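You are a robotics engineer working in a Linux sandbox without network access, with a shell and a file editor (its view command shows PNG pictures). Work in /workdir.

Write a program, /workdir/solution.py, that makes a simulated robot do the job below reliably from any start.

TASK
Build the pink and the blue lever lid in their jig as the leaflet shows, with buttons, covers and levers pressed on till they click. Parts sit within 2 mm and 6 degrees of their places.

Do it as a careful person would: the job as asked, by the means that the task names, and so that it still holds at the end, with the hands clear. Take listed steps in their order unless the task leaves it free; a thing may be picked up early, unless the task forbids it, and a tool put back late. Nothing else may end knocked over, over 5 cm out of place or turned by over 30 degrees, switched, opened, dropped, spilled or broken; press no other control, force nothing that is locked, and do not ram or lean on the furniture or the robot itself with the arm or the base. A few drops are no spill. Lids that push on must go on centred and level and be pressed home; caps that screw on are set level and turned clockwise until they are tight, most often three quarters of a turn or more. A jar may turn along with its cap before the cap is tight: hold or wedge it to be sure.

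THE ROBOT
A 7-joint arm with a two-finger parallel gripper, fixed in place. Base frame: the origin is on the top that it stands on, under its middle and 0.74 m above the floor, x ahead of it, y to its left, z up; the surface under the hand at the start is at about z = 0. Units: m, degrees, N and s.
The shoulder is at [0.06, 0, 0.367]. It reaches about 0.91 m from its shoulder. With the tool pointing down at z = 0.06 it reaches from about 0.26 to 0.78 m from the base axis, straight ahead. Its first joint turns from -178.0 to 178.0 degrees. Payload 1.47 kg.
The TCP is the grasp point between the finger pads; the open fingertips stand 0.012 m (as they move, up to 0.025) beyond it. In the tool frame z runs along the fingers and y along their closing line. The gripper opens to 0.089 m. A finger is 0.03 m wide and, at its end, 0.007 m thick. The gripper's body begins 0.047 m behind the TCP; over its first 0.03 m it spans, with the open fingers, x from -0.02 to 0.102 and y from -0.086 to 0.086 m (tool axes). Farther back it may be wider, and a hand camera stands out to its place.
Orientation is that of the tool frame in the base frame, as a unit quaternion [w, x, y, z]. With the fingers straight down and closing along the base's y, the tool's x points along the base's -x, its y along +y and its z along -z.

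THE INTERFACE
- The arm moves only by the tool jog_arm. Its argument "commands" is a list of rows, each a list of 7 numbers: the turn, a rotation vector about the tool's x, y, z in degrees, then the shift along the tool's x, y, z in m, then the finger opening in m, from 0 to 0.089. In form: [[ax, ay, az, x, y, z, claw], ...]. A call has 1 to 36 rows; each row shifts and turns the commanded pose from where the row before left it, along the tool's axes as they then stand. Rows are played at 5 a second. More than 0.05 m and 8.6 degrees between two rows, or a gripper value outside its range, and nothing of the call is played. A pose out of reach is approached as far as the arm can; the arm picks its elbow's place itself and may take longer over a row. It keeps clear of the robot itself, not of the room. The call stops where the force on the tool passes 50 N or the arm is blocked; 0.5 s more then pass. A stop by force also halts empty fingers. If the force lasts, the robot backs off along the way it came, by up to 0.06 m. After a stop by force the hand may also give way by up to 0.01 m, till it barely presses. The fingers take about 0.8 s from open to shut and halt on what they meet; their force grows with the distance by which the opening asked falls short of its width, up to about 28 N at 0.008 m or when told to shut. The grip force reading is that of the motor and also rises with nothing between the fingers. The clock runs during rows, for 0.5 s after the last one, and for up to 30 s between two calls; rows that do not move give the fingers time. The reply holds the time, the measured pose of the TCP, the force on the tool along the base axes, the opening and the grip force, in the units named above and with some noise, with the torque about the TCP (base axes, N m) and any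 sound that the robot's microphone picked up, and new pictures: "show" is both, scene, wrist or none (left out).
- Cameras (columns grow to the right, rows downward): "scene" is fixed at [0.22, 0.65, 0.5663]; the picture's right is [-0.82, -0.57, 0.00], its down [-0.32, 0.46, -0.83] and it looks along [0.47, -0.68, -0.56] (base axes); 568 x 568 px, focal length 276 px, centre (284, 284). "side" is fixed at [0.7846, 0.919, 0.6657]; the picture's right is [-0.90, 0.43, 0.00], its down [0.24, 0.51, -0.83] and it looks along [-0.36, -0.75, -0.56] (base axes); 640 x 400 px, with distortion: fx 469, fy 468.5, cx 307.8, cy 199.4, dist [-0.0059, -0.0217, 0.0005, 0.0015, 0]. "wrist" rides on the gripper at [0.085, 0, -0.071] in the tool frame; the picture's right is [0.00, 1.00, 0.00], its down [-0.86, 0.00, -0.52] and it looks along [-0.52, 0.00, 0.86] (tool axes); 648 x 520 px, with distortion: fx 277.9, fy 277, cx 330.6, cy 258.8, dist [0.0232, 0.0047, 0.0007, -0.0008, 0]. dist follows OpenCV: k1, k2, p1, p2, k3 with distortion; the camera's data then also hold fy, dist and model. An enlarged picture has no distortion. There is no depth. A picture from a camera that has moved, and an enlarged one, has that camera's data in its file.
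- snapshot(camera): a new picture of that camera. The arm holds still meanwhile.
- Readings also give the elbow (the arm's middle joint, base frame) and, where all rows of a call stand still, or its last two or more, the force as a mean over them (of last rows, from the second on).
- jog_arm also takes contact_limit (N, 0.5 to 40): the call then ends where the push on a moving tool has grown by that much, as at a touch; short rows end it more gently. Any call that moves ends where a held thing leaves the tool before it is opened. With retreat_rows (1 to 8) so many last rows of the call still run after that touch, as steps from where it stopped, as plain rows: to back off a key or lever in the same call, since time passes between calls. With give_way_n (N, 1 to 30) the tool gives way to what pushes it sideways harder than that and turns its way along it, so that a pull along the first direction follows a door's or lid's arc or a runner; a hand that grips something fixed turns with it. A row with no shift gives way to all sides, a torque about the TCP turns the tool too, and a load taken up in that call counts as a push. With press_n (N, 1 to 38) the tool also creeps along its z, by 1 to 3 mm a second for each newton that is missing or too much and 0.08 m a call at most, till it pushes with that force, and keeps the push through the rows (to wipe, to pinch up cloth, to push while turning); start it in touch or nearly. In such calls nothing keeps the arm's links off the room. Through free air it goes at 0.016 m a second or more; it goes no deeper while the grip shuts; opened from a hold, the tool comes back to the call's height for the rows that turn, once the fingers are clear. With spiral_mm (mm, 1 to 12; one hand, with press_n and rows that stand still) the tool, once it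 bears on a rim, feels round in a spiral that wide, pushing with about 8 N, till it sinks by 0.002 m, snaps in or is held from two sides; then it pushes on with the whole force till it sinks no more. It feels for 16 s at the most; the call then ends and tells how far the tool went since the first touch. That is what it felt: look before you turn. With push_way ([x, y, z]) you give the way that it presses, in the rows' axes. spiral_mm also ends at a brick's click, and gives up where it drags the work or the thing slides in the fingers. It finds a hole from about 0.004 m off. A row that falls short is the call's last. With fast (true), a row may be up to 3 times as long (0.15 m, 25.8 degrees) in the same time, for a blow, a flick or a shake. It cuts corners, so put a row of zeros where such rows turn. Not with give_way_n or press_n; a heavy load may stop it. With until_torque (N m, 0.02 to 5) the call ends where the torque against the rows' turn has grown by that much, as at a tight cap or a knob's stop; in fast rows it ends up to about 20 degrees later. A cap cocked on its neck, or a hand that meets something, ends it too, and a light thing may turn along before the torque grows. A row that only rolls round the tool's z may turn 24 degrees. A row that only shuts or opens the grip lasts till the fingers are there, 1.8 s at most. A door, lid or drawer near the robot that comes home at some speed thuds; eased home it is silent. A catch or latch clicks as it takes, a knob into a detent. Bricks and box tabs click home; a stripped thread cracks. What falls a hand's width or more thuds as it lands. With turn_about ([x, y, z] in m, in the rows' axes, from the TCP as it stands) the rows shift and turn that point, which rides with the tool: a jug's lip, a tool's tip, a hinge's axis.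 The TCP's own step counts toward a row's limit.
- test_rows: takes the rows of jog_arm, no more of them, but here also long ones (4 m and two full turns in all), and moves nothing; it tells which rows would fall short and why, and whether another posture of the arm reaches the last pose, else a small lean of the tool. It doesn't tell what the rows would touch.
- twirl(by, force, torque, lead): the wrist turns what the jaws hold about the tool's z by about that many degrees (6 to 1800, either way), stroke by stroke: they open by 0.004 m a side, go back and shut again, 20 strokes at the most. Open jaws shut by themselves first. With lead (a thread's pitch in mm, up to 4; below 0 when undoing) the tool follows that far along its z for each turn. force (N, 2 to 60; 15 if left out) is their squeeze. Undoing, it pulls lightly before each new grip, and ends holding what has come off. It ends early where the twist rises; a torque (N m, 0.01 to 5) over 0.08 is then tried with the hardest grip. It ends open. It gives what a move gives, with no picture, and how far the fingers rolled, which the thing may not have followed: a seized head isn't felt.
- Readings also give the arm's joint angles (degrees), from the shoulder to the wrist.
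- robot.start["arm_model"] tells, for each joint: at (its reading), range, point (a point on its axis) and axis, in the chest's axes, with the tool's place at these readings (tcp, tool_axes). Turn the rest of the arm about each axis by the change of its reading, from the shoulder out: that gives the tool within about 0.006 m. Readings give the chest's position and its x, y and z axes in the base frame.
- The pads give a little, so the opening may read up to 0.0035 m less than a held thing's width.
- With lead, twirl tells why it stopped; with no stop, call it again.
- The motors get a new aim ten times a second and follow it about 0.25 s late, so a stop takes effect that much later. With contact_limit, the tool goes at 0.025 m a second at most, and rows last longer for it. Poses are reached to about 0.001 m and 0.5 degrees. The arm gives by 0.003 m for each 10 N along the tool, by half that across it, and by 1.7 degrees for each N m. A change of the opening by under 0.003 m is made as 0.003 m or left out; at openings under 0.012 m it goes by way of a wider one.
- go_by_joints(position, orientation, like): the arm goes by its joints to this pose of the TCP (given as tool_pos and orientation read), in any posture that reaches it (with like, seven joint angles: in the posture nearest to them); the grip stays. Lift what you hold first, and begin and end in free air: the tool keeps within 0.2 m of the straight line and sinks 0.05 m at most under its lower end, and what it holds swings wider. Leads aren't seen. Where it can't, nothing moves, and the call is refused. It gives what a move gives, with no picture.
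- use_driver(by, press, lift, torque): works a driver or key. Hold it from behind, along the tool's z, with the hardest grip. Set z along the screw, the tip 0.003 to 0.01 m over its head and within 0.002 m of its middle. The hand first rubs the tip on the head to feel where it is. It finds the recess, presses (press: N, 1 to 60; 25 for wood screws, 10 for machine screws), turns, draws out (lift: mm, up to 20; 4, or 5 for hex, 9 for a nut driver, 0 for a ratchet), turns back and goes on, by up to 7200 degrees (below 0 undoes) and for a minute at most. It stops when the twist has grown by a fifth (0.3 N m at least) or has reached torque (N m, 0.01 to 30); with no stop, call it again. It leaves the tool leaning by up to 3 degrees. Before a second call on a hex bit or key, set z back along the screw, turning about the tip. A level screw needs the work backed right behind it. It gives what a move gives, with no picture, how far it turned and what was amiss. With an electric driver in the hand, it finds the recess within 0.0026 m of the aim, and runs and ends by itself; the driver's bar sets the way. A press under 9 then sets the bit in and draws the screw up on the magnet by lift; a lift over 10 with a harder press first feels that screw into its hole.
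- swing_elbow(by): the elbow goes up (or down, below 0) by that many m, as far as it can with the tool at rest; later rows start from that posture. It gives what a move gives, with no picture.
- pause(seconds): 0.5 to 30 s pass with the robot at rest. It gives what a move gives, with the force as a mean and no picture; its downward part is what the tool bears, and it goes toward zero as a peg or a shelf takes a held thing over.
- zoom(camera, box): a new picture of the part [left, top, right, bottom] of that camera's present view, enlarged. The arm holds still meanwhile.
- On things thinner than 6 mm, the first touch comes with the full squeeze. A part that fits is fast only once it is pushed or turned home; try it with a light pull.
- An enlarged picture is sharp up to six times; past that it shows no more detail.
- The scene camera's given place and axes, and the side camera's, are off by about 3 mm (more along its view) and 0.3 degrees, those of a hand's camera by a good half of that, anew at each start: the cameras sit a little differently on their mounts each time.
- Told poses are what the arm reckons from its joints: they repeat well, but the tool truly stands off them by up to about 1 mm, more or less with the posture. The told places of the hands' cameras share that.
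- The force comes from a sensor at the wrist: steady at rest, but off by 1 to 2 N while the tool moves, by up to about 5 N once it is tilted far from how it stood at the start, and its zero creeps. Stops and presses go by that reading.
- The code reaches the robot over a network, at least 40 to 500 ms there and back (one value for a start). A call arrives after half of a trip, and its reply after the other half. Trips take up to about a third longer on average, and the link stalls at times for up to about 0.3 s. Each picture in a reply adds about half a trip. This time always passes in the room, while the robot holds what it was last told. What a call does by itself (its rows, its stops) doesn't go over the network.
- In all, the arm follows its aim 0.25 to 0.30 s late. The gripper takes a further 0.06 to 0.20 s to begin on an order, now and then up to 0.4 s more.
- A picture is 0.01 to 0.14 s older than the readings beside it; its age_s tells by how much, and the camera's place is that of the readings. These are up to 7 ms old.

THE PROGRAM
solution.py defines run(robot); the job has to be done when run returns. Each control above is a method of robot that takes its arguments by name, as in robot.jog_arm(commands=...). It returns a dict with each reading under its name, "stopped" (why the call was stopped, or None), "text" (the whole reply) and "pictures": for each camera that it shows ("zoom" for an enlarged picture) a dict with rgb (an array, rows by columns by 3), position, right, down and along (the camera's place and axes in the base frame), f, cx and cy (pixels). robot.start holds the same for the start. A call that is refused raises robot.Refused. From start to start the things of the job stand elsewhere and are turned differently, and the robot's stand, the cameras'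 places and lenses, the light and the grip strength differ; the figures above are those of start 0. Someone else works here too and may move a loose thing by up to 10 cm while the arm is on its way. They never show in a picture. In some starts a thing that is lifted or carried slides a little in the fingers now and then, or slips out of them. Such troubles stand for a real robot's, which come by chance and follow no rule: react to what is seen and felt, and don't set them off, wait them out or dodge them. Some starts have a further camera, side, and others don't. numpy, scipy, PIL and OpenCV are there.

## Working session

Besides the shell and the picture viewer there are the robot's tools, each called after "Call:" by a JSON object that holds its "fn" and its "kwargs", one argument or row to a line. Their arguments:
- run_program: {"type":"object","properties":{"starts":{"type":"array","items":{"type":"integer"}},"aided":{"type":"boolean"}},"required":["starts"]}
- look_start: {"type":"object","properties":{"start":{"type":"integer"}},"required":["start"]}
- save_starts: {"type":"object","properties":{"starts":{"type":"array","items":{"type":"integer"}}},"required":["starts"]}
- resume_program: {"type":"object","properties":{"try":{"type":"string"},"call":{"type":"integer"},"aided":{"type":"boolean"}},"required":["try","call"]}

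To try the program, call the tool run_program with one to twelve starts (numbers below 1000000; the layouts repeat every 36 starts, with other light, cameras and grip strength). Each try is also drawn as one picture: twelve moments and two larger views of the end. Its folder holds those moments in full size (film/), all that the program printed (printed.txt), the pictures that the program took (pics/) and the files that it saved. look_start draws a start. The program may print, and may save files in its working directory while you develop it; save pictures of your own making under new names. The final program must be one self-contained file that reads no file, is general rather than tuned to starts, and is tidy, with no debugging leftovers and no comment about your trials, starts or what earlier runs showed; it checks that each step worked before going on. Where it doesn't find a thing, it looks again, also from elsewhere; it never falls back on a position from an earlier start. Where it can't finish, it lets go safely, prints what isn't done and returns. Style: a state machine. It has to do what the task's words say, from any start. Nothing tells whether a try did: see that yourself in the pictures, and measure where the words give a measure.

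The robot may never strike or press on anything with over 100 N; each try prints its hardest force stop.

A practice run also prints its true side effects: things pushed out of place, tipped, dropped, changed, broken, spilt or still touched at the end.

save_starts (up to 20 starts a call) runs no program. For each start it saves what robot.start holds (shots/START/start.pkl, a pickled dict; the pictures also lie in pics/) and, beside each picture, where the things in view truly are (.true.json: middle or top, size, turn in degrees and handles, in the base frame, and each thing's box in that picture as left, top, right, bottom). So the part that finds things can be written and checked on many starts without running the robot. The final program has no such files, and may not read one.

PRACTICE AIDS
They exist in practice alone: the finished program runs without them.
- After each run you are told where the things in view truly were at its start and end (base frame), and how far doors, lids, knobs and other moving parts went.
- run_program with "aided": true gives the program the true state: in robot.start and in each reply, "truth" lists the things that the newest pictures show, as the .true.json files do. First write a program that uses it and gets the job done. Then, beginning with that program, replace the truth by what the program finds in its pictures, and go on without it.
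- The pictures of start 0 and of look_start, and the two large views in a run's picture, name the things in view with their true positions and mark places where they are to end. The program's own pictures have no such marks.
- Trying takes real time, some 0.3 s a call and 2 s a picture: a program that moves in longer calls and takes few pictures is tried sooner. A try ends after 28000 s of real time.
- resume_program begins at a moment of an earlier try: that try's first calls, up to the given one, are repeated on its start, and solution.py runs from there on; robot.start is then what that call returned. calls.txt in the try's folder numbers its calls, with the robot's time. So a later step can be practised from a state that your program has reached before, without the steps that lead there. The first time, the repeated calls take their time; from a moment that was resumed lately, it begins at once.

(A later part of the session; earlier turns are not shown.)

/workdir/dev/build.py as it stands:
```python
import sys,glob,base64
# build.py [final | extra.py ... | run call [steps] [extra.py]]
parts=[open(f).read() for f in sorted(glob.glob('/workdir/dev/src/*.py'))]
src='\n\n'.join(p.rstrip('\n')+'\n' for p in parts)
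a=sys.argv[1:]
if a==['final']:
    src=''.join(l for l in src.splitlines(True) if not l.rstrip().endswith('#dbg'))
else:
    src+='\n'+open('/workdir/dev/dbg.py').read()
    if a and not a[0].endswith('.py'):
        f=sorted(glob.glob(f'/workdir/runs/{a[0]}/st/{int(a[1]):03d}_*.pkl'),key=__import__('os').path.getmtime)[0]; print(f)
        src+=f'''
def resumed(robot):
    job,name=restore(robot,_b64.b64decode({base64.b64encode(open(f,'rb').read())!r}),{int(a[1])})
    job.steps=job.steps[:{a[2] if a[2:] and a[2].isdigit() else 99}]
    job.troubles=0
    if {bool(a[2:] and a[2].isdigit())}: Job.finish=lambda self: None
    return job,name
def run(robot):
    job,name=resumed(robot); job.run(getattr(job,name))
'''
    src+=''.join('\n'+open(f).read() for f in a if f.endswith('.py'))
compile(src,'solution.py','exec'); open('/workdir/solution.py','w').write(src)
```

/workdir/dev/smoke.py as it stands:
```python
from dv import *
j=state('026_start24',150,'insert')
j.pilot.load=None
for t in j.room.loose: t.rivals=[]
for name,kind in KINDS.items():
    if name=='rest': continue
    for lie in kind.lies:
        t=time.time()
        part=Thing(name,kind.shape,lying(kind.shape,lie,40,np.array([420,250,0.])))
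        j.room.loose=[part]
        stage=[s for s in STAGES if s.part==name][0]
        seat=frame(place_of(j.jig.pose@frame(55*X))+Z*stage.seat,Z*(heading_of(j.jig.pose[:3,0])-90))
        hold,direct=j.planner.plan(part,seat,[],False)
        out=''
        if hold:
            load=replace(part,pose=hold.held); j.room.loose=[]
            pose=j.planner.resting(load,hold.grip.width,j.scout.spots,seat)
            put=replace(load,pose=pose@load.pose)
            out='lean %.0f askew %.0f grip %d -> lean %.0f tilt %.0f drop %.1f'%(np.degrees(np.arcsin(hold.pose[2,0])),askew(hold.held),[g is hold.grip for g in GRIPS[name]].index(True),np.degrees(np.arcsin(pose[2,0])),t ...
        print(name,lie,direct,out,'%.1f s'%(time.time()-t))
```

```bash
cd /workdir/dev; python3 build.py; python3 smoke.py | wc -l
```

```text
40
```

Call:
{"fn": "run_program", "kwargs": {
  "starts": [116,117,119,120,121,122,123,124,125,126,127,128]
}}

```text
start 116: the program ran to its end; ended at 665 s after 469 calls; force stops 0; side effects: none; picture: runs/073_start116/film.png
truly, at the start (base frame, m): lid valve middle [0.358, 0.602, 0.023], turned -167.0 degrees; valve seal middle [0.425, 0.696, 0.006], turned 65.0 degrees; lid stopper middle [0.521, 0.515, 0.012], turned 168.0 degrees; valve spring middle [0.459, 0.496, 0.008], turned -137.0 degrees; lid valve middle [0.282, 0.004, 0.023], turned 82.0 degrees; valve seal middle [0.383, 0.266, 0.006], turned -24.0 degrees; lid stopper middle [0.411, 0.177, 0.012], turned 158.0 degrees; valve spring middle [0.353, 0.13, 0.008], turned -167.0 degrees; valve button middle [0.224, 0.46, 0.006], turned 103.0 degrees; lid cover middle [0.269, 0.599, 0.014], turned 142.0 degrees; lid lever middle [0.365, 0.453, 0.005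], turned -167.0 degrees; valve button middle [0.424, 0.07, 0.006], turned -15.0 degrees; lid cover middle [0.521, -0.116, 0.014], turned -105.0 degrees; lid lever middle [0.309, 0.085, 0.005], turned -165.0 degrees; leaflet middle [0.572, 0.233, 0.133], turned -90.0 degrees
truly, at the end (base frame, m): lid valve middle [0.264, 0.316, 0.035], turned 176.0 degrees; valve seal middle [0.265, 0.205, 0.022], turned -8.0 degrees; lid stopper middle [0.264, 0.316, 0.032], turned -180.0 degrees; valve spring middle [0.265, 0.205, 0.041], turned -143.0 degrees; lid valve middle [0.264, 0.206, 0.035], turned 117.0 degrees; valve seal middle [0.265, 0.315, 0.022], turned -15.0 degrees; lid stopper middle [0.264, 0.205, 0.032], turned 179.0 degrees; valve spring middle [0.264, 0.315, 0.041], turned -141.0 degrees; valve button middle [0.264, 0.316, 0.056], turned 90.0 degrees; lid cover middle [0.266, 0.316, 0.052], turned 0.0 degrees; lid lever middle [0.244, 0.316, 0.063], turned 0.0 degrees; valve button middle [0.264, 0.206, 0.056], turned 21.0 degrees; lid cover middle [0.266, 0.205, 0.052], turned 0.0 degrees; lid lever middle [0.244, 0.205, 0.063], turned 1.0 degrees; leaflet middle [0.572, 0.233, 0.133], turned -90.0 degrees
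valve of the pink lid: it is no longer where it was
seal of the blue lid: it slipped out of the fingers
Both lids are built.

start 117: the program ran to its end; ended at 699 s after 475 calls; force stops 0; side effects: none; picture: runs/073_start117/film.png
truly, at the start (base frame, m): lid valve middle [0.676, 0.349, 0.023], turned -96.0 degrees; valve seal middle [0.716, 0.218, 0.006], turned 79.0 degrees; lid stopper middle [0.525, 0.32, 0.012], turned 41.0 degrees; valve spring middle [0.571, -0.041, 0.008], turned -177.0 degrees; lid valve middle [0.386, -0.227, 0.023], turned 110.0 degrees; valve seal middle [0.477, -0.017, 0.006], turned -46.0 degrees; lid stopper middle [0.555, 0.024, 0.012], turned 149.0 degrees; valve spring middle [0.366, -0.325, 0.008], turned 2.0 degrees; valve button middle [0.522, 0.203, 0.006], turned 103.0 degrees; lid cover middle [0.632, 0.107, 0.014], turned 7.0 degrees; lid lever middle [0.771, 0.076, 0.005], turned -69.0 degrees; valve button middle [0.379, -0.166, 0.006], turned -106.0 degrees; lid cover middle [0.405, -0.091, 0.014], turned 141.0 degrees; lid lever middle [0.255, -0.314, 0.005], turned -147.0 degrees
truly, at the end (base frame, m): lid valve middle [0.368, -0.006, 0.035], turned -130.0 degrees; valve seal middle [0.368, -0.007, 0.022], turned 63.0 degrees; lid stopper middle [0.445, 0.071, 0.032], turned 16.0 degrees; valve spring middle [0.368, -0.006, 0.041], turned 170.0 degrees; lid valve middle [0.445, 0.071, 0.035], turned 158.0 degrees; valve seal middle [0.445, 0.071, 0.022], turned -29.0 degrees; lid stopper middle [0.368, -0.007, 0.032], turned 144.0 degrees; valve spring middle [0.446, 0.071, 0.041], turned 55.0 degrees; valve button middle [0.368, -0.006, 0.056], turned 77.0 degrees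; lid cover middle [0.446, 0.07, 0.052], turned -46.0 degrees; lid lever middle [0.431, 0.085, 0.063], turned -46.0 degrees; valve button middle [0.445, 0.071, 0.056], turned -69.0 degrees; lid cover middle [0.369, -0.008, 0.052], turned -44.0 degrees; lid lever middle [0.354, 0.007, 0.063], turned -45.0 degrees; leaflet middle [0.603, -0.215, 0.133], turned -135.0 degrees
spring of the pink lid: it is no longer where it was
Both lids are built.

start 119: the program ran to its end; ended at 2213 s after 933 calls; force stops 0; side effects: none; picture: runs/073_start119/film.png
truly, at the start (base frame, m): lid valve middle [0.453, 0.0, 0.023], turned 87.0 degrees; valve seal middle [0.523, 0.467, 0.006], turned -129.0 degrees; lid stopper middle [0.482, 0.342, 0.012], turned 47.0 degrees; valve spring middle [0.509, 0.012, 0.008], turned -52.0 degrees; lid valve middle [0.306, 0.281, 0.023], turned 70.0 degrees; valve seal middle [0.345, 0.014, 0.006], turned 32.0 degrees; lid stopper middle [0.407, -0.06, 0.012], turned 113.0 degrees; valve spring middle [0.288, -0.202, 0.008], turned -113.0 degrees; valve button middle [0.535, 0.271, 0.006], turned -89.0 degrees; lid cover middle [0.582, 0.151, 0.014], turned -21.0 degrees; lid lever middle [0.487, 0.139, 0.005], turned -12.0 degrees; valve button middle [0.319, -0.035, 0.006], turned 117.0 degrees; lid cover middle [0.222, -0.065, 0.014], turned -150.0 degrees; lid lever middle [0.372, -0.003, 0.005], turned -118.0 degrees
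truly, at the end (base frame, m): lid valve middle [0.375, 0.142, 0.035], turned 114.0 degrees; valve seal middle [0.374, 0.142, 0.022], turned -157.0 degrees; lid stopper middle [0.482, 0.342, 0.012], turned 47.0 degrees; valve spring middle [0.509, 0.012, 0.008], turned -52.0 degrees; lid valve middle [0.297, 0.064, 0.035], turned 35.0 degrees; valve seal middle [0.372, 0.08, 0.018], turned 59.0 degrees; lid stopper middle [0.407, -0.06, 0.012], turned 113.0 degrees; valve spring middle [0.288, -0.202, 0.008], turned -113.0 degrees; valve button middle [0.535, 0.271, 0.006], turned -89.0 degrees; lid cover middle [0.582, 0.151, 0.014], turned -21.0 degrees; lid lever middle [0.487, 0.139, 0.005], turned -12.0 degrees; valve button middle [0.319, -0.035, 0.006], turned 117.0 degrees; lid cover middle [0.222, -0.065, 0.014], turned -150.0 degrees; lid lever middle [0.372, -0.003, 0.005], turned -118.0 degrees; leaflet middle [0.558, -0.119, 0.133], turned -135.0 degrees
seal of the pink lid: a move ended early (the held thing left the tool; the commanded pose is now the measured one)
seal of the pink lid: the fingers did not close on it
seal of the pink lid: it is no longer where it was
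seal of the blue lid: the hand cannot get at it
seal of the blue lid: the hand cannot get at it
seal of the blue lid: the hand cannot get at it
seal of the blue lid: the hand cannot get at it
seal of the blue lid: the hand cannot get at it
seal of the blue lid: the hand cannot get at it
seal of the blue lid: the hand cannot get at it
Not done: seal of the blue lid, stopper of the pink lid, stopper of the blue lid, spring of the pink lid, spring of the blue lid, button of the pink lid, button of the blue lid, cover of the pink lid, cover of the blue lid, lever of the pink lid, lever of the blue lid

start 120: the program ran to its end; ended at 712 s after 479 calls; force stops 0; side effects: none; picture: runs/073_start120/film.png
truly, at the start (base frame, m): lid valve middle [0.533, 0.128, 0.023], turned -149.0 degrees; valve seal middle [0.599, 0.345, 0.006], turned 2.0 degrees; lid stopper middle [0.497, 0.278, 0.012], turned -169.0 degrees; valve spring middle [0.685, 0.421, 0.008], turned 162.0 degrees; lid valve middle [0.464, 0.101, 0.023], turned 146.0 degrees; valve seal middle [0.303, 0.016, 0.006], turned -135.0 degrees; lid stopper middle [0.362, -0.047, 0.012], turned -136.0 degrees; valve button middle [0.607, 0.161, 0.006], turned 146.0 degrees; lid cover middle [0.366, 0.336, 0.014], turned 171.0 degrees; lid lever middle [0.747, 0.372, 0.005], turned 43.0 degrees; valve button middle [0.45, -0.008, 0.006], turned 23.0 degrees; lid cover middle [0.331, -0.117, 0.014], turned -43.0 degrees; lid lever middle [0.264, -0.248, 0.005], turned 69.0 degrees; leaflet middle [0.523, -0.142, 0.133], turned -137.0 degrees
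truly, at the end (base frame, m): lid valve middle [0.332, 0.099, 0.035], turned -146.0 degrees; valve seal middle [0.331, 0.099, 0.022], turned -17.0 degrees; lid stopper middle [0.409, 0.177, 0.032], turned -178.0 degrees; valve spring middle [0.332, 0.099, 0.041], turned 138.0 degrees; lid valve middle [0.41, 0.177, 0.035], turned 157.0 degrees; valve seal middle [0.41, 0.177, 0.022], turned -114.0 degrees; lid stopper middle [0.331, 0.099, 0.032], turned -114.0 degrees; valve button middle [0.332, 0.099, 0.056], turned 149.0 degrees; lid cover middle [0.411, 0.176, 0.052], turned -47.0 degrees; lid lever middle [0.396, 0.191, 0.063], turned -47.0 degrees; valve button middle [0.41, 0.177, 0.056], turned 40.0 degrees; lid cover middle [0.333, 0.098, 0.052], turned -46.0 degrees; lid lever middle [0.318, 0.113, 0.063], turned -46.0 degrees; leaflet middle [0.523, -0.142, 0.133], turned -137.0 degrees
cover of the blue lid: it did not click
Both lids are built.

start 121: the program ran to its end; ended at 708 s after 509 calls; force stops 0; side effects: none; picture: runs/073_start121/film.png
truly, at the start (base frame, m): lid valve middle [0.496, 0.485, 0.023], turned 79.0 degrees; valve seal middle [0.665, 0.521, 0.006], turned -154.0 degrees; lid stopper middle [0.434, 0.182, 0.012], turned -28.0 degrees; valve spring middle [0.592, 0.45, 0.008], turned -115.0 degrees; lid valve middle [0.249, 0.1, 0.023], turned 145.0 degrees; valve seal middle [0.177, 0.025, 0.006], turned -157.0 degrees; lid stopper middle [0.34, 0.07, 0.012], turned 32.0 degrees; valve spring middle [0.182, 0.227, 0.008], turned 66.0 degrees; valve button middle [0.483, 0.229, 0.006], turned -44.0 degrees; lid cover middle [0.568, 0.266, 0.014], turned 41.0 degrees; lid lever middle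 [0.717, 0.32, 0.005], turned 9.0 degrees; valve button middle [0.375, 0.127, 0.006], turned -5.0 degrees; lid cover middle [0.262, 0.001, 0.014], turned -44.0 degrees; lid lever middle [0.292, -0.085, 0.005], turned 70.0 degrees; leaflet middle [0.568, 0.053, 0.133], turned -133.0 degrees
truly, at the end (base frame, m): lid valve middle [0.296, 0.205, 0.035], turned 69.0 degrees; valve seal middle [0.296, 0.206, 0.022], turned -77.0 degrees; lid stopper middle [0.374, 0.283, 0.032], turned -20.0 degrees; valve spring middle [0.296, 0.206, 0.041], turned -109.0 degrees; lid valve middle [0.374, 0.283, 0.035], turned 158.0 degrees; valve seal middle [0.374, 0.283, 0.022], turned 131.0 degrees; lid stopper middle [0.296, 0.205, 0.032], turned 58.0 degrees; valve spring middle [0.374, 0.283, 0.041], turned 37.0 degrees; valve button middle [0.296, 0.205, 0.056], turned -27.0 degrees; lid cover middle [0.376, 0.282, 0.052], turned -45.0 degrees; lid lever middle [0.36, 0.297, 0.063], turned -45.0 degrees; valve button middle [0.374, 0.283, 0.056], turned 10.0 degrees; lid cover middle [0.298, 0.204, 0.052], turned -45.0 degrees; lid lever middle [0.282, 0.219, 0.063], turned -45.0 degrees; leaflet middle [0.568, 0.053, 0.133], turned -133.0 degrees
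cover of the pink lid: the fingers did not close on it
cover of the pink lid: it is no longer where it was
Both lids are built.

start 122: the program ran to its end; ended at 656 s after 464 calls; force stops 1, the hardest at 50 N; side effects: none; picture: runs/073_start122/film.png
truly, at the start (base frame, m): lid valve middle [0.42, 0.258, 0.023], turned -151.0 degrees; valve seal middle [0.499, 0.453, 0.006], turned 10.0 degrees; lid stopper middle [0.185, 0.475, 0.012], turned 126.0 degrees; valve spring middle [0.354, 0.239, 0.008], turned -177.0 degrees; lid valve middle [0.398, -0.026, 0.023], turned 58.0 degrees; valve seal middle [0.423, 0.155, 0.006], turned -62.0 degrees; lid stopper middle [0.28, -0.117, 0.012], turned 167.0 degrees; valve spring middle [0.324, 0.038, 0.008], turned 141.0 degrees; valve button middle [0.307, 0.289, 0.006], turned -170.0 degrees; lid cover middle [0.41, 0.594, 0.014], turned -110.0 degrees; lid lever middle [0.306, 0.335, 0.005], turned -166.0 degrees; valve button middle [0.326, -0.041, 0.006], turned -68.0 degrees; lid cover middle [0.375, -0.283, 0.014], turned 22.0 degrees; lid lever middle [0.474, -0.113, 0.005], turned -108.0 degrees; leaflet middle [0.575, 0.158, 0.133], turned -89.0 degrees
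truly, at the end (base frame, m): lid valve middle [0.264, 0.215, 0.035], turned -141.0 degrees; valve seal middle [0.264, 0.215, 0.022], turned 10.0 degrees; lid stopper middle [0.264, 0.215, 0.032], turned 92.0 degrees; valve spring middle [0.264, 0.215, 0.041], turned -172.0 degrees; lid valve middle [0.265, 0.105, 0.035], turned -179.0 degrees; valve seal middle [0.264, 0.105, 0.022], turned -59.0 degrees; lid stopper middle [0.264, 0.105, 0.032], turned -138.0 degrees; valve spring middle [0.264, 0.105, 0.041], turned 172.0 degrees; valve button middle [0.264, 0.215, 0.056], turned 177.0 degrees; lid cover middle [0.266, 0.215, 0.052], turned -1.0 degrees; lid lever middle [0.244, 0.215, 0.063], turned -1.0 degrees; valve button middle [0.265, 0.105, 0.056], turned -36.0 degrees; lid cover middle [0.266, 0.105, 0.052], turned 0.0 degrees; lid lever middle [0.245, 0.104, 0.063], turned 1.0 degrees; leaflet middle [0.575, 0.158, 0.133], turned -89.0 degrees
seal of the pink lid: the fingers did not close on it
seal of the pink lid: it is no longer where it was
cover of the pink lid: the fingers met something on their way down
Both lids are built.

start 123: the program ran to its end; ended at 604 s after 444 calls; force stops 0; side effects: none; picture: runs/073_start123/film.png
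truly, at the start (base frame, m): lid valve middle [0.44, -0.017, 0.023], turned -31.0 degrees; valve seal middle [0.635, 0.253, 0.006], turned -75.0 degrees; lid stopper middle [0.567, 0.061, 0.012], turned 26.0 degrees; valve spring middle [0.374, -0.04, 0.008], turned 123.0 degrees; lid valve middle [0.513, 0.009, 0.023], turned -148.0 degrees; valve seal middle [0.477, -0.068, 0.006], turned -111.0 degrees; lid stopper middle [0.408, -0.105, 0.012], turned 152.0 degrees; valve spring middle [0.294, -0.105, 0.008], turned 36.0 degrees; valve button middle [0.723, 0.134, 0.006], turned -24.0 degrees; lid cover middle [0.406, 0.299, 0.014], turned 175.0 degrees; lid lever middle [0.67, 0.124, 0.005], turned -33.0 degrees; valve button middle [0.303, -0.065, 0.006], turned -69.0 degrees; lid cover middle [0.34, -0.19, 0.014], turned -36.0 degrees; lid lever middle [0.236, -0.305, 0.005], turned 83.0 degrees; leaflet middle [0.593, -0.155, 0.133], turned -135.0 degrees
truly, at the end (base frame, m): lid valve middle [0.41, 0.106, 0.035], turned -23.0 degrees; valve seal middle [0.333, 0.028, 0.022], turned -87.0 degrees; lid stopper middle [0.409, 0.106, 0.032], turned 36.0 degrees; valve spring middle [0.409, 0.107, 0.041], turned 149.0 degrees; lid valve middle [0.333, 0.028, 0.035], turned -144.0 degrees; valve seal middle [0.41, 0.106, 0.022], turned -90.0 degrees; lid stopper middle [0.333, 0.028, 0.032], turned 178.0 degrees; valve spring middle [0.333, 0.028, 0.041], turned 68.0 degrees; valve button middle [0.333, 0.028, 0.056], turned -28.0 degrees; lid cover middle [0.411, 0.105, 0.052], turned -45.0 degrees; lid lever middle [0.396, 0.12, 0.063], turned -45.0 degrees; valve button middle [0.41, 0.106, 0.056], turned -35.0 degrees; lid cover middle [0.335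, 0.027, 0.052], turned -43.0 degrees; lid lever middle [0.319, 0.042, 0.063], turned -43.0 degrees; leaflet middle [0.593, -0.155, 0.133], turned -135.0 degrees
Both lids are built.

start 124: the program ran to its end; ended at 663 s after 475 calls; force stops 0; side effects: none; picture: runs/073_start124/film.png
truly, at the start (base frame, m): lid valve middle [0.727, 0.295, 0.023], turned 170.0 degrees; valve seal middle [0.618, 0.462, 0.006], turned 53.0 degrees; lid stopper middle [0.484, 0.23, 0.012], turned 111.0 degrees; valve spring middle [0.557, 0.334, 0.008], turned -150.0 degrees; lid valve middle [0.358, 0.078, 0.023], turned -73.0 degrees; valve seal middle [0.203, -0.229, 0.006], turned -94.0 degrees; lid stopper middle [0.454, 0.087, 0.012], turned 100.0 degrees; valve spring middle [0.278, 0.026, 0.008], turned 87.0 degrees; valve button middle [0.559, 0.25, 0.006], turned -31.0 degrees; lid cover middle [0.453, 0.429, 0.014], turned 124.0 degrees; lid lever middle [0.582, 0.441, 0.005], turned -14.0 degrees; valve button middle [0.27, -0.128, 0.006], turned 22.0 degrees; lid cover middle [0.313, -0.047, 0.014], turned 149.0 degrees; lid lever middle [0.229, 0.114, 0.012], turned -110.0 degrees; leaflet middle [0.558, -0.049, 0.133], turned -135.0 degrees
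truly, at the end (base frame, m): lid valve middle [0.297, 0.135, 0.035], turned 174.0 degrees; valve seal middle [0.374, 0.212, 0.022], turned 45.0 degrees; lid stopper middle [0.374, 0.212, 0.032], turned 116.0 degrees; valve spring middle [0.296, 0.134, 0.041], turned -151.0 degrees; lid valve middle [0.374, 0.212, 0.035], turned -62.0 degrees; valve seal middle [0.297, 0.134, 0.022], turned -13.0 degrees; lid stopper middle [0.296, 0.135, 0.032], turned 109.0 degrees; valve spring middle [0.374, 0.212, 0.041], turned 117.0 degrees; valve button middle [0.374, 0.212, 0.056], turned -28.0 degrees; lid cover middle [0.375, 0.21, 0.052], turned -45.0 degrees; lid lever middle [0.36, 0.225, 0.063], turned -44.0 degrees; valve button middle [0.297, 0.135, 0.056], turned 86.0 degrees; lid cover middle [0.298, 0.133, 0.052], turned -45.0 degrees; lid lever middle [0.282, 0.148, 0.063], turned -45.0 degrees; leaflet middle [0.558, -0.049, 0.133], turned -135.0 degrees
valve of the pink lid: the fingers did not close on it
Both lids are built.

start 125: the program ran to its end; ended at 659 s after 429 calls; force stops 0; side effects: none; picture: runs/073_start125/film.png
truly, at the start (base frame, m): lid valve middle [0.482, -0.105, 0.023], turned -10.0 degrees; valve seal middle [0.708, 0.31, 0.006], turned -27.0 degrees; lid stopper middle [0.503, 0.14, 0.012], turned 99.0 degrees; valve spring middle [0.577, 0.189, 0.008], turned 33.0 degrees; lid valve middle [0.132, -0.381, 0.023], turned -47.0 degrees; valve seal middle [0.406, -0.191, 0.006], turned -34.0 degrees; lid stopper middle [0.553, 0.013, 0.012], turned 57.0 degrees; valve spring middle [0.359, -0.428, 0.008], turned 162.0 degrees; valve button middle [0.647, 0.165, 0.006], turned 46.0 degrees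; lid cover middle [0.778, 0.075, 0.014], turned -106.0 degrees; lid lever middle [0.582, 0.106, 0.005], turned 150.0 degrees; valve button middle [0.358, -0.147, 0.006], turned 24.0 degrees; lid cover middle [0.274, -0.2, 0.014], turned -55.0 degrees; lid lever middle [0.318, -0.356, 0.005], turned -40.0 degrees; leaflet middle [0.593, -0.225, 0.133], turned -135.0 degrees
truly, at the end (base frame, m): lid valve middle [0.409, 0.035, 0.035], turned 2.0 degrees; valve seal middle [0.332, -0.042, 0.022], turned -61.0 degrees; lid stopper middle [0.409, 0.035, 0.032], turned 84.0 degrees; valve spring middle [0.409, 0.035, 0.041], turned 28.0 degrees; lid valve middle [0.332, -0.042, 0.035], turned 26.0 degrees; valve seal middle [0.41, 0.035, 0.022], turned -2.0 degrees; lid stopper middle [0.332, -0.041, 0.032], turned 43.0 degrees; valve button middle [0.332, -0.042, 0.056], turned 21.0 degrees; lid cover middle [0.411, 0.034, 0.052], turned -44.0 degrees; lid lever middle [0.395, 0.049, 0.063], turned -43.0 degrees; valve button middle [0.409, 0.035, 0.056], turned 62.0 degrees; lid cover middle [0.334, -0.043, 0.052], turned -45.0 degrees; lid lever middle [0.319, -0.028, 0.063], turned -45.0 degrees; leaflet middle [0.593, -0.225, 0.133], turned -135.0 degrees
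spring of the blue lid: there is no free way to it
Both lids are built.

start 126: the program ran to its end; ended at 715 s after 473 calls; force stops 0; side effects: none; picture: runs/073_start126/film.png
truly, at the start (base frame, m): lid valve middle [0.476, 0.336, 0.023], turned 17.0 degrees; valve seal middle [0.658, 0.326, 0.006], turned -25.0 degrees; lid stopper middle [0.587, 0.096, 0.012], turned -145.0 degrees; valve spring middle [0.575, 0.208, 0.008], turned -110.0 degrees; lid valve middle [0.447, 0.241, 0.023], turned -128.0 degrees; valve seal middle [0.547, -0.029, 0.006], turned -33.0 degrees; lid stopper middle [0.472, -0.069, 0.012], turned 47.0 degrees; valve spring middle [0.446, -0.164, 0.008], turned 129.0 degrees; valve button middle [0.675, 0.246, 0.006], turned 47.0 degrees; lid cover middle [0.686, 0.146, 0.014], turned 108.0 degrees; lid lever middle [0.622, 0.015, 0.005], turned -104.0 degrees; valve button middle [0.405, -0.125, 0.006], turned -115.0 degrees; lid cover middle [0.327, -0.139, 0.014], turned -44.0 degrees; lid lever middle [0.399, -0.054, 0.005], turned -107.0 degrees; leaflet middle [0.682, -0.119, 0.133], turned -134.0 degrees
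truly, at the end (base frame, m): lid valve middle [0.438, 0.064, 0.035], turned -7.0 degrees; valve seal middle [0.438, 0.064, 0.022], turned -50.0 degrees; lid stopper middle [0.515, 0.141, 0.032], turned -142.0 degrees; valve spring middle [0.515, 0.141, 0.041], turned -114.0 degrees; lid valve middle [0.516, 0.141, 0.035], turned -144.0 degrees; valve seal middle [0.515, 0.141, 0.022], turned -11.0 degrees; lid stopper middle [0.438, 0.064, 0.032], turned 64.0 degrees; valve spring middle [0.438, 0.064, 0.041], turned 162.0 degrees; valve button middle [0.438, 0.064, 0.056], turned 32.0 degrees; lid cover middle [0.517, 0.14, 0.052], turned -45.0 degrees; lid lever middle [0.502, 0.155, 0.063], turned -45.0 degrees; valve button middle [0.516, 0.141, 0.056], turned -80.0 degrees; lid cover middle [0.44, 0.063, 0.052], turned -45.0 degrees; lid lever middle [0.425, 0.078, 0.063], turned -45.0 degrees; leaflet middle [0.682, -0.119, 0.133], turned -134.0 degrees
Both lids are built.

start 127: the program ran to its end; ended at 589 s after 435 calls; force stops 0; side effects: none; picture: runs/073_start127/film.png
truly, at the start (base frame, m): lid valve middle [0.549, 0.387, 0.023], turned -91.0 degrees; valve seal middle [0.355, 0.251, 0.006], turned -92.0 degrees; lid stopper middle [0.504, 0.04, 0.012], turned 149.0 degrees; valve spring middle [0.664, 0.34, 0.008], turned -20.0 degrees; lid valve middle [0.289, 0.148, 0.023], turned -31.0 degrees; valve seal middle [0.282, -0.069, 0.006], turned 37.0 degrees; lid stopper middle [0.558, 0.225, 0.012], turned 164.0 degrees; valve spring middle [0.364, -0.057, 0.008], turned -130.0 degrees; valve button middle [0.518, 0.322, 0.006], turned 159.0 degrees; lid cover middle [0.601, 0.117, 0.014], turned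 -141.0 degrees; lid lever middle [0.629, 0.299, 0.005], turned 92.0 degrees; valve button middle [0.269, -0.352, 0.006], turned 94.0 degrees; lid cover middle [0.471, -0.053, 0.014], turned -34.0 degrees; lid lever middle [0.286, -0.162, 0.005], turned -180.0 degrees; leaflet middle [0.593, -0.155, 0.133], turned -135.0 degrees
truly, at the end (base frame, m): lid valve middle [0.332, 0.029, 0.035], turned -135.0 degrees; valve seal middle [0.332, 0.028, 0.022], turned -131.0 degrees; lid stopper middle [0.409, 0.106, 0.032], turned 161.0 degrees; valve spring middle [0.332, 0.029, 0.041], turned -59.0 degrees; lid valve middle [0.409, 0.107, 0.035], turned -46.0 degrees; valve seal middle [0.409, 0.106, 0.022], turned 74.0 degrees; lid stopper middle [0.332, 0.029, 0.032], turned 149.0 degrees; valve spring middle [0.409, 0.107, 0.041], turned -100.0 degrees; valve button middle [0.409, 0.107, 0.056], turned 146.0 degrees; lid cover middle [0.411, 0.105, 0.052], turned -46.0 degrees; lid lever middle [0.396, 0.12, 0.063], turned -46.0 degrees; valve button middle [0.332, 0.029, 0.056], turned 153.0 degrees; lid cover middle [0.333, 0.027, 0.052], turned -45.0 degrees; lid lever middle [0.318, 0.042, 0.063], turned -44.0 degrees; leaflet middle [0.593, -0.155, 0.133], turned -135.0 degrees
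Both lids are built.

start 128: the program ran to its end; ended at 837 s after 477 calls; force stops 0; side effects: none; picture: runs/073_start128/film.png
truly, at the start (base frame, m): lid valve middle [0.749, 0.262, 0.023], turned -123.0 degrees; valve seal middle [0.455, 0.161, 0.006], turned -52.0 degrees; lid stopper middle [0.198, 0.183, 0.012], turned 169.0 degrees; valve spring middle [0.373, 0.322, 0.008], turned 35.0 degrees; lid valve middle [0.273, -0.148, 0.023], turned -75.0 degrees; valve seal middle [0.138, -0.169, 0.006], turned 28.0 degrees; lid stopper middle [0.372, -0.03, 0.012], turned -57.0 degrees; valve spring middle [0.257, -0.091, 0.008], turned 113.0 degrees; valve button middle [0.534, 0.089, 0.006], turned 165.0 degrees; lid cover middle [0.504, 0.386, 0.014], turned 13.0 degrees; lid lever middle [0.671, 0.132, 0.005], turned -168.0 degrees; valve button middle [0.295, -0.274, 0.006], turned -118.0 degrees; lid cover middle [0.134, -0.344, 0.014], turned -2.0 degrees; lid lever middle [0.19, -0.266, 0.006], turned 142.0 degrees; leaflet middle [0.519, -0.142, 0.133], turned -133.0 degrees
truly, at the end (base frame, m): lid valve middle [0.261, 0.029, 0.035], turned 169.0 degrees; valve seal middle [0.339, 0.106, 0.022], turned -58.0 degrees; lid stopper middle [0.339, 0.107, 0.032], turned 137.0 degrees; valve spring middle [0.261, 0.029, 0.041], turned -108.0 degrees; lid valve middle [0.339, 0.106, 0.035], turned -23.0 degrees; valve seal middle [0.261, 0.029, 0.022], turned 102.0 degrees; lid stopper middle [0.261, 0.029, 0.032], turned -22.0 degrees; valve spring middle [0.339, 0.106, 0.041], turned 161.0 degrees; valve button middle [0.339, 0.106, 0.056], turned -180.0 degrees; lid cover middle [0.34, 0.105, 0.052],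 turned -46.0 degrees; lid lever middle [0.325, 0.12, 0.063], turned -45.0 degrees; valve button middle [0.261, 0.029, 0.056], turned -35.0 degrees; lid cover middle [0.263, 0.028, 0.052], turned -46.0 degrees; lid lever middle [0.248, 0.043, 0.063], turned -46.0 degrees; leaflet middle [0.519, -0.142, 0.133], turned -133.0 degrees
lever of the blue lid: it did not click
Both lids are built.
```

```bash
cd /workdir/dev; wc -l src/*.py; cat lg.sh; ls /workdir/runs | tail -14; grep -n -v -E '^\s*(fit|blob|cand)' /workdir/runs/073_start119/printed.txt | cut -c1-200 | head -40
```

```text
   209 src/a_geometry.py
   137 src/b_things.py
   241 src/c_vision.py
   219 src/d_arm.py
   264 src/e_finding.py
   149 src/f_moving.py
   152 src/g_scouting.py
   236 src/h_holding.py
   494 src/i_job.py
  2101 total
#!/bin/bash
# lg.sh run from to [width]
grep -v '^   t' /workdir/runs/$1/log.txt | awk -v a="$2" -v b="$3" '$0~a{f=1} $0~b{if(f&&n++>0||f&&$0!~a)exit} f' | sed -e 's/  */ /g' -e 's/\[ /[/g' | awk '/^ view/{v=$2;next} {if(v){printf "v%s ",v;v=""} print}' | cut -c1-${4:-170}
071_start92
072_start95
073_start116
073_start117
073_start119
073_start120
073_start121
073_start122
073_start123
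073_start124
073_start125
073_start126
073_start127
073_start128
1:seal of the pink lid: a move ended early (the held thing left the tool; the commanded pose is now the measured one)
2:seal of the pink lid: the fingers did not close on it
3:seal of the pink lid: it is no longer where it was
4:seal of the blue lid: the hand cannot get at it
5:seal of the blue lid: the hand cannot get at it
6:seal of the blue lid: the hand cannot get at it
7:seal of the blue lid: the hand cannot get at it
8:seal of the blue lid: the hand cannot get at it
9:seal of the blue lid: the hand cannot get at it
10:seal of the blue lid: the hand cannot get at it
11:Not done: seal of the blue lid, stopper of the pink lid, stopper of the blue lid, spring of the pink lid, spring of the blue lid, button of the pink lid, button of the blue lid, cover of the pink l
```

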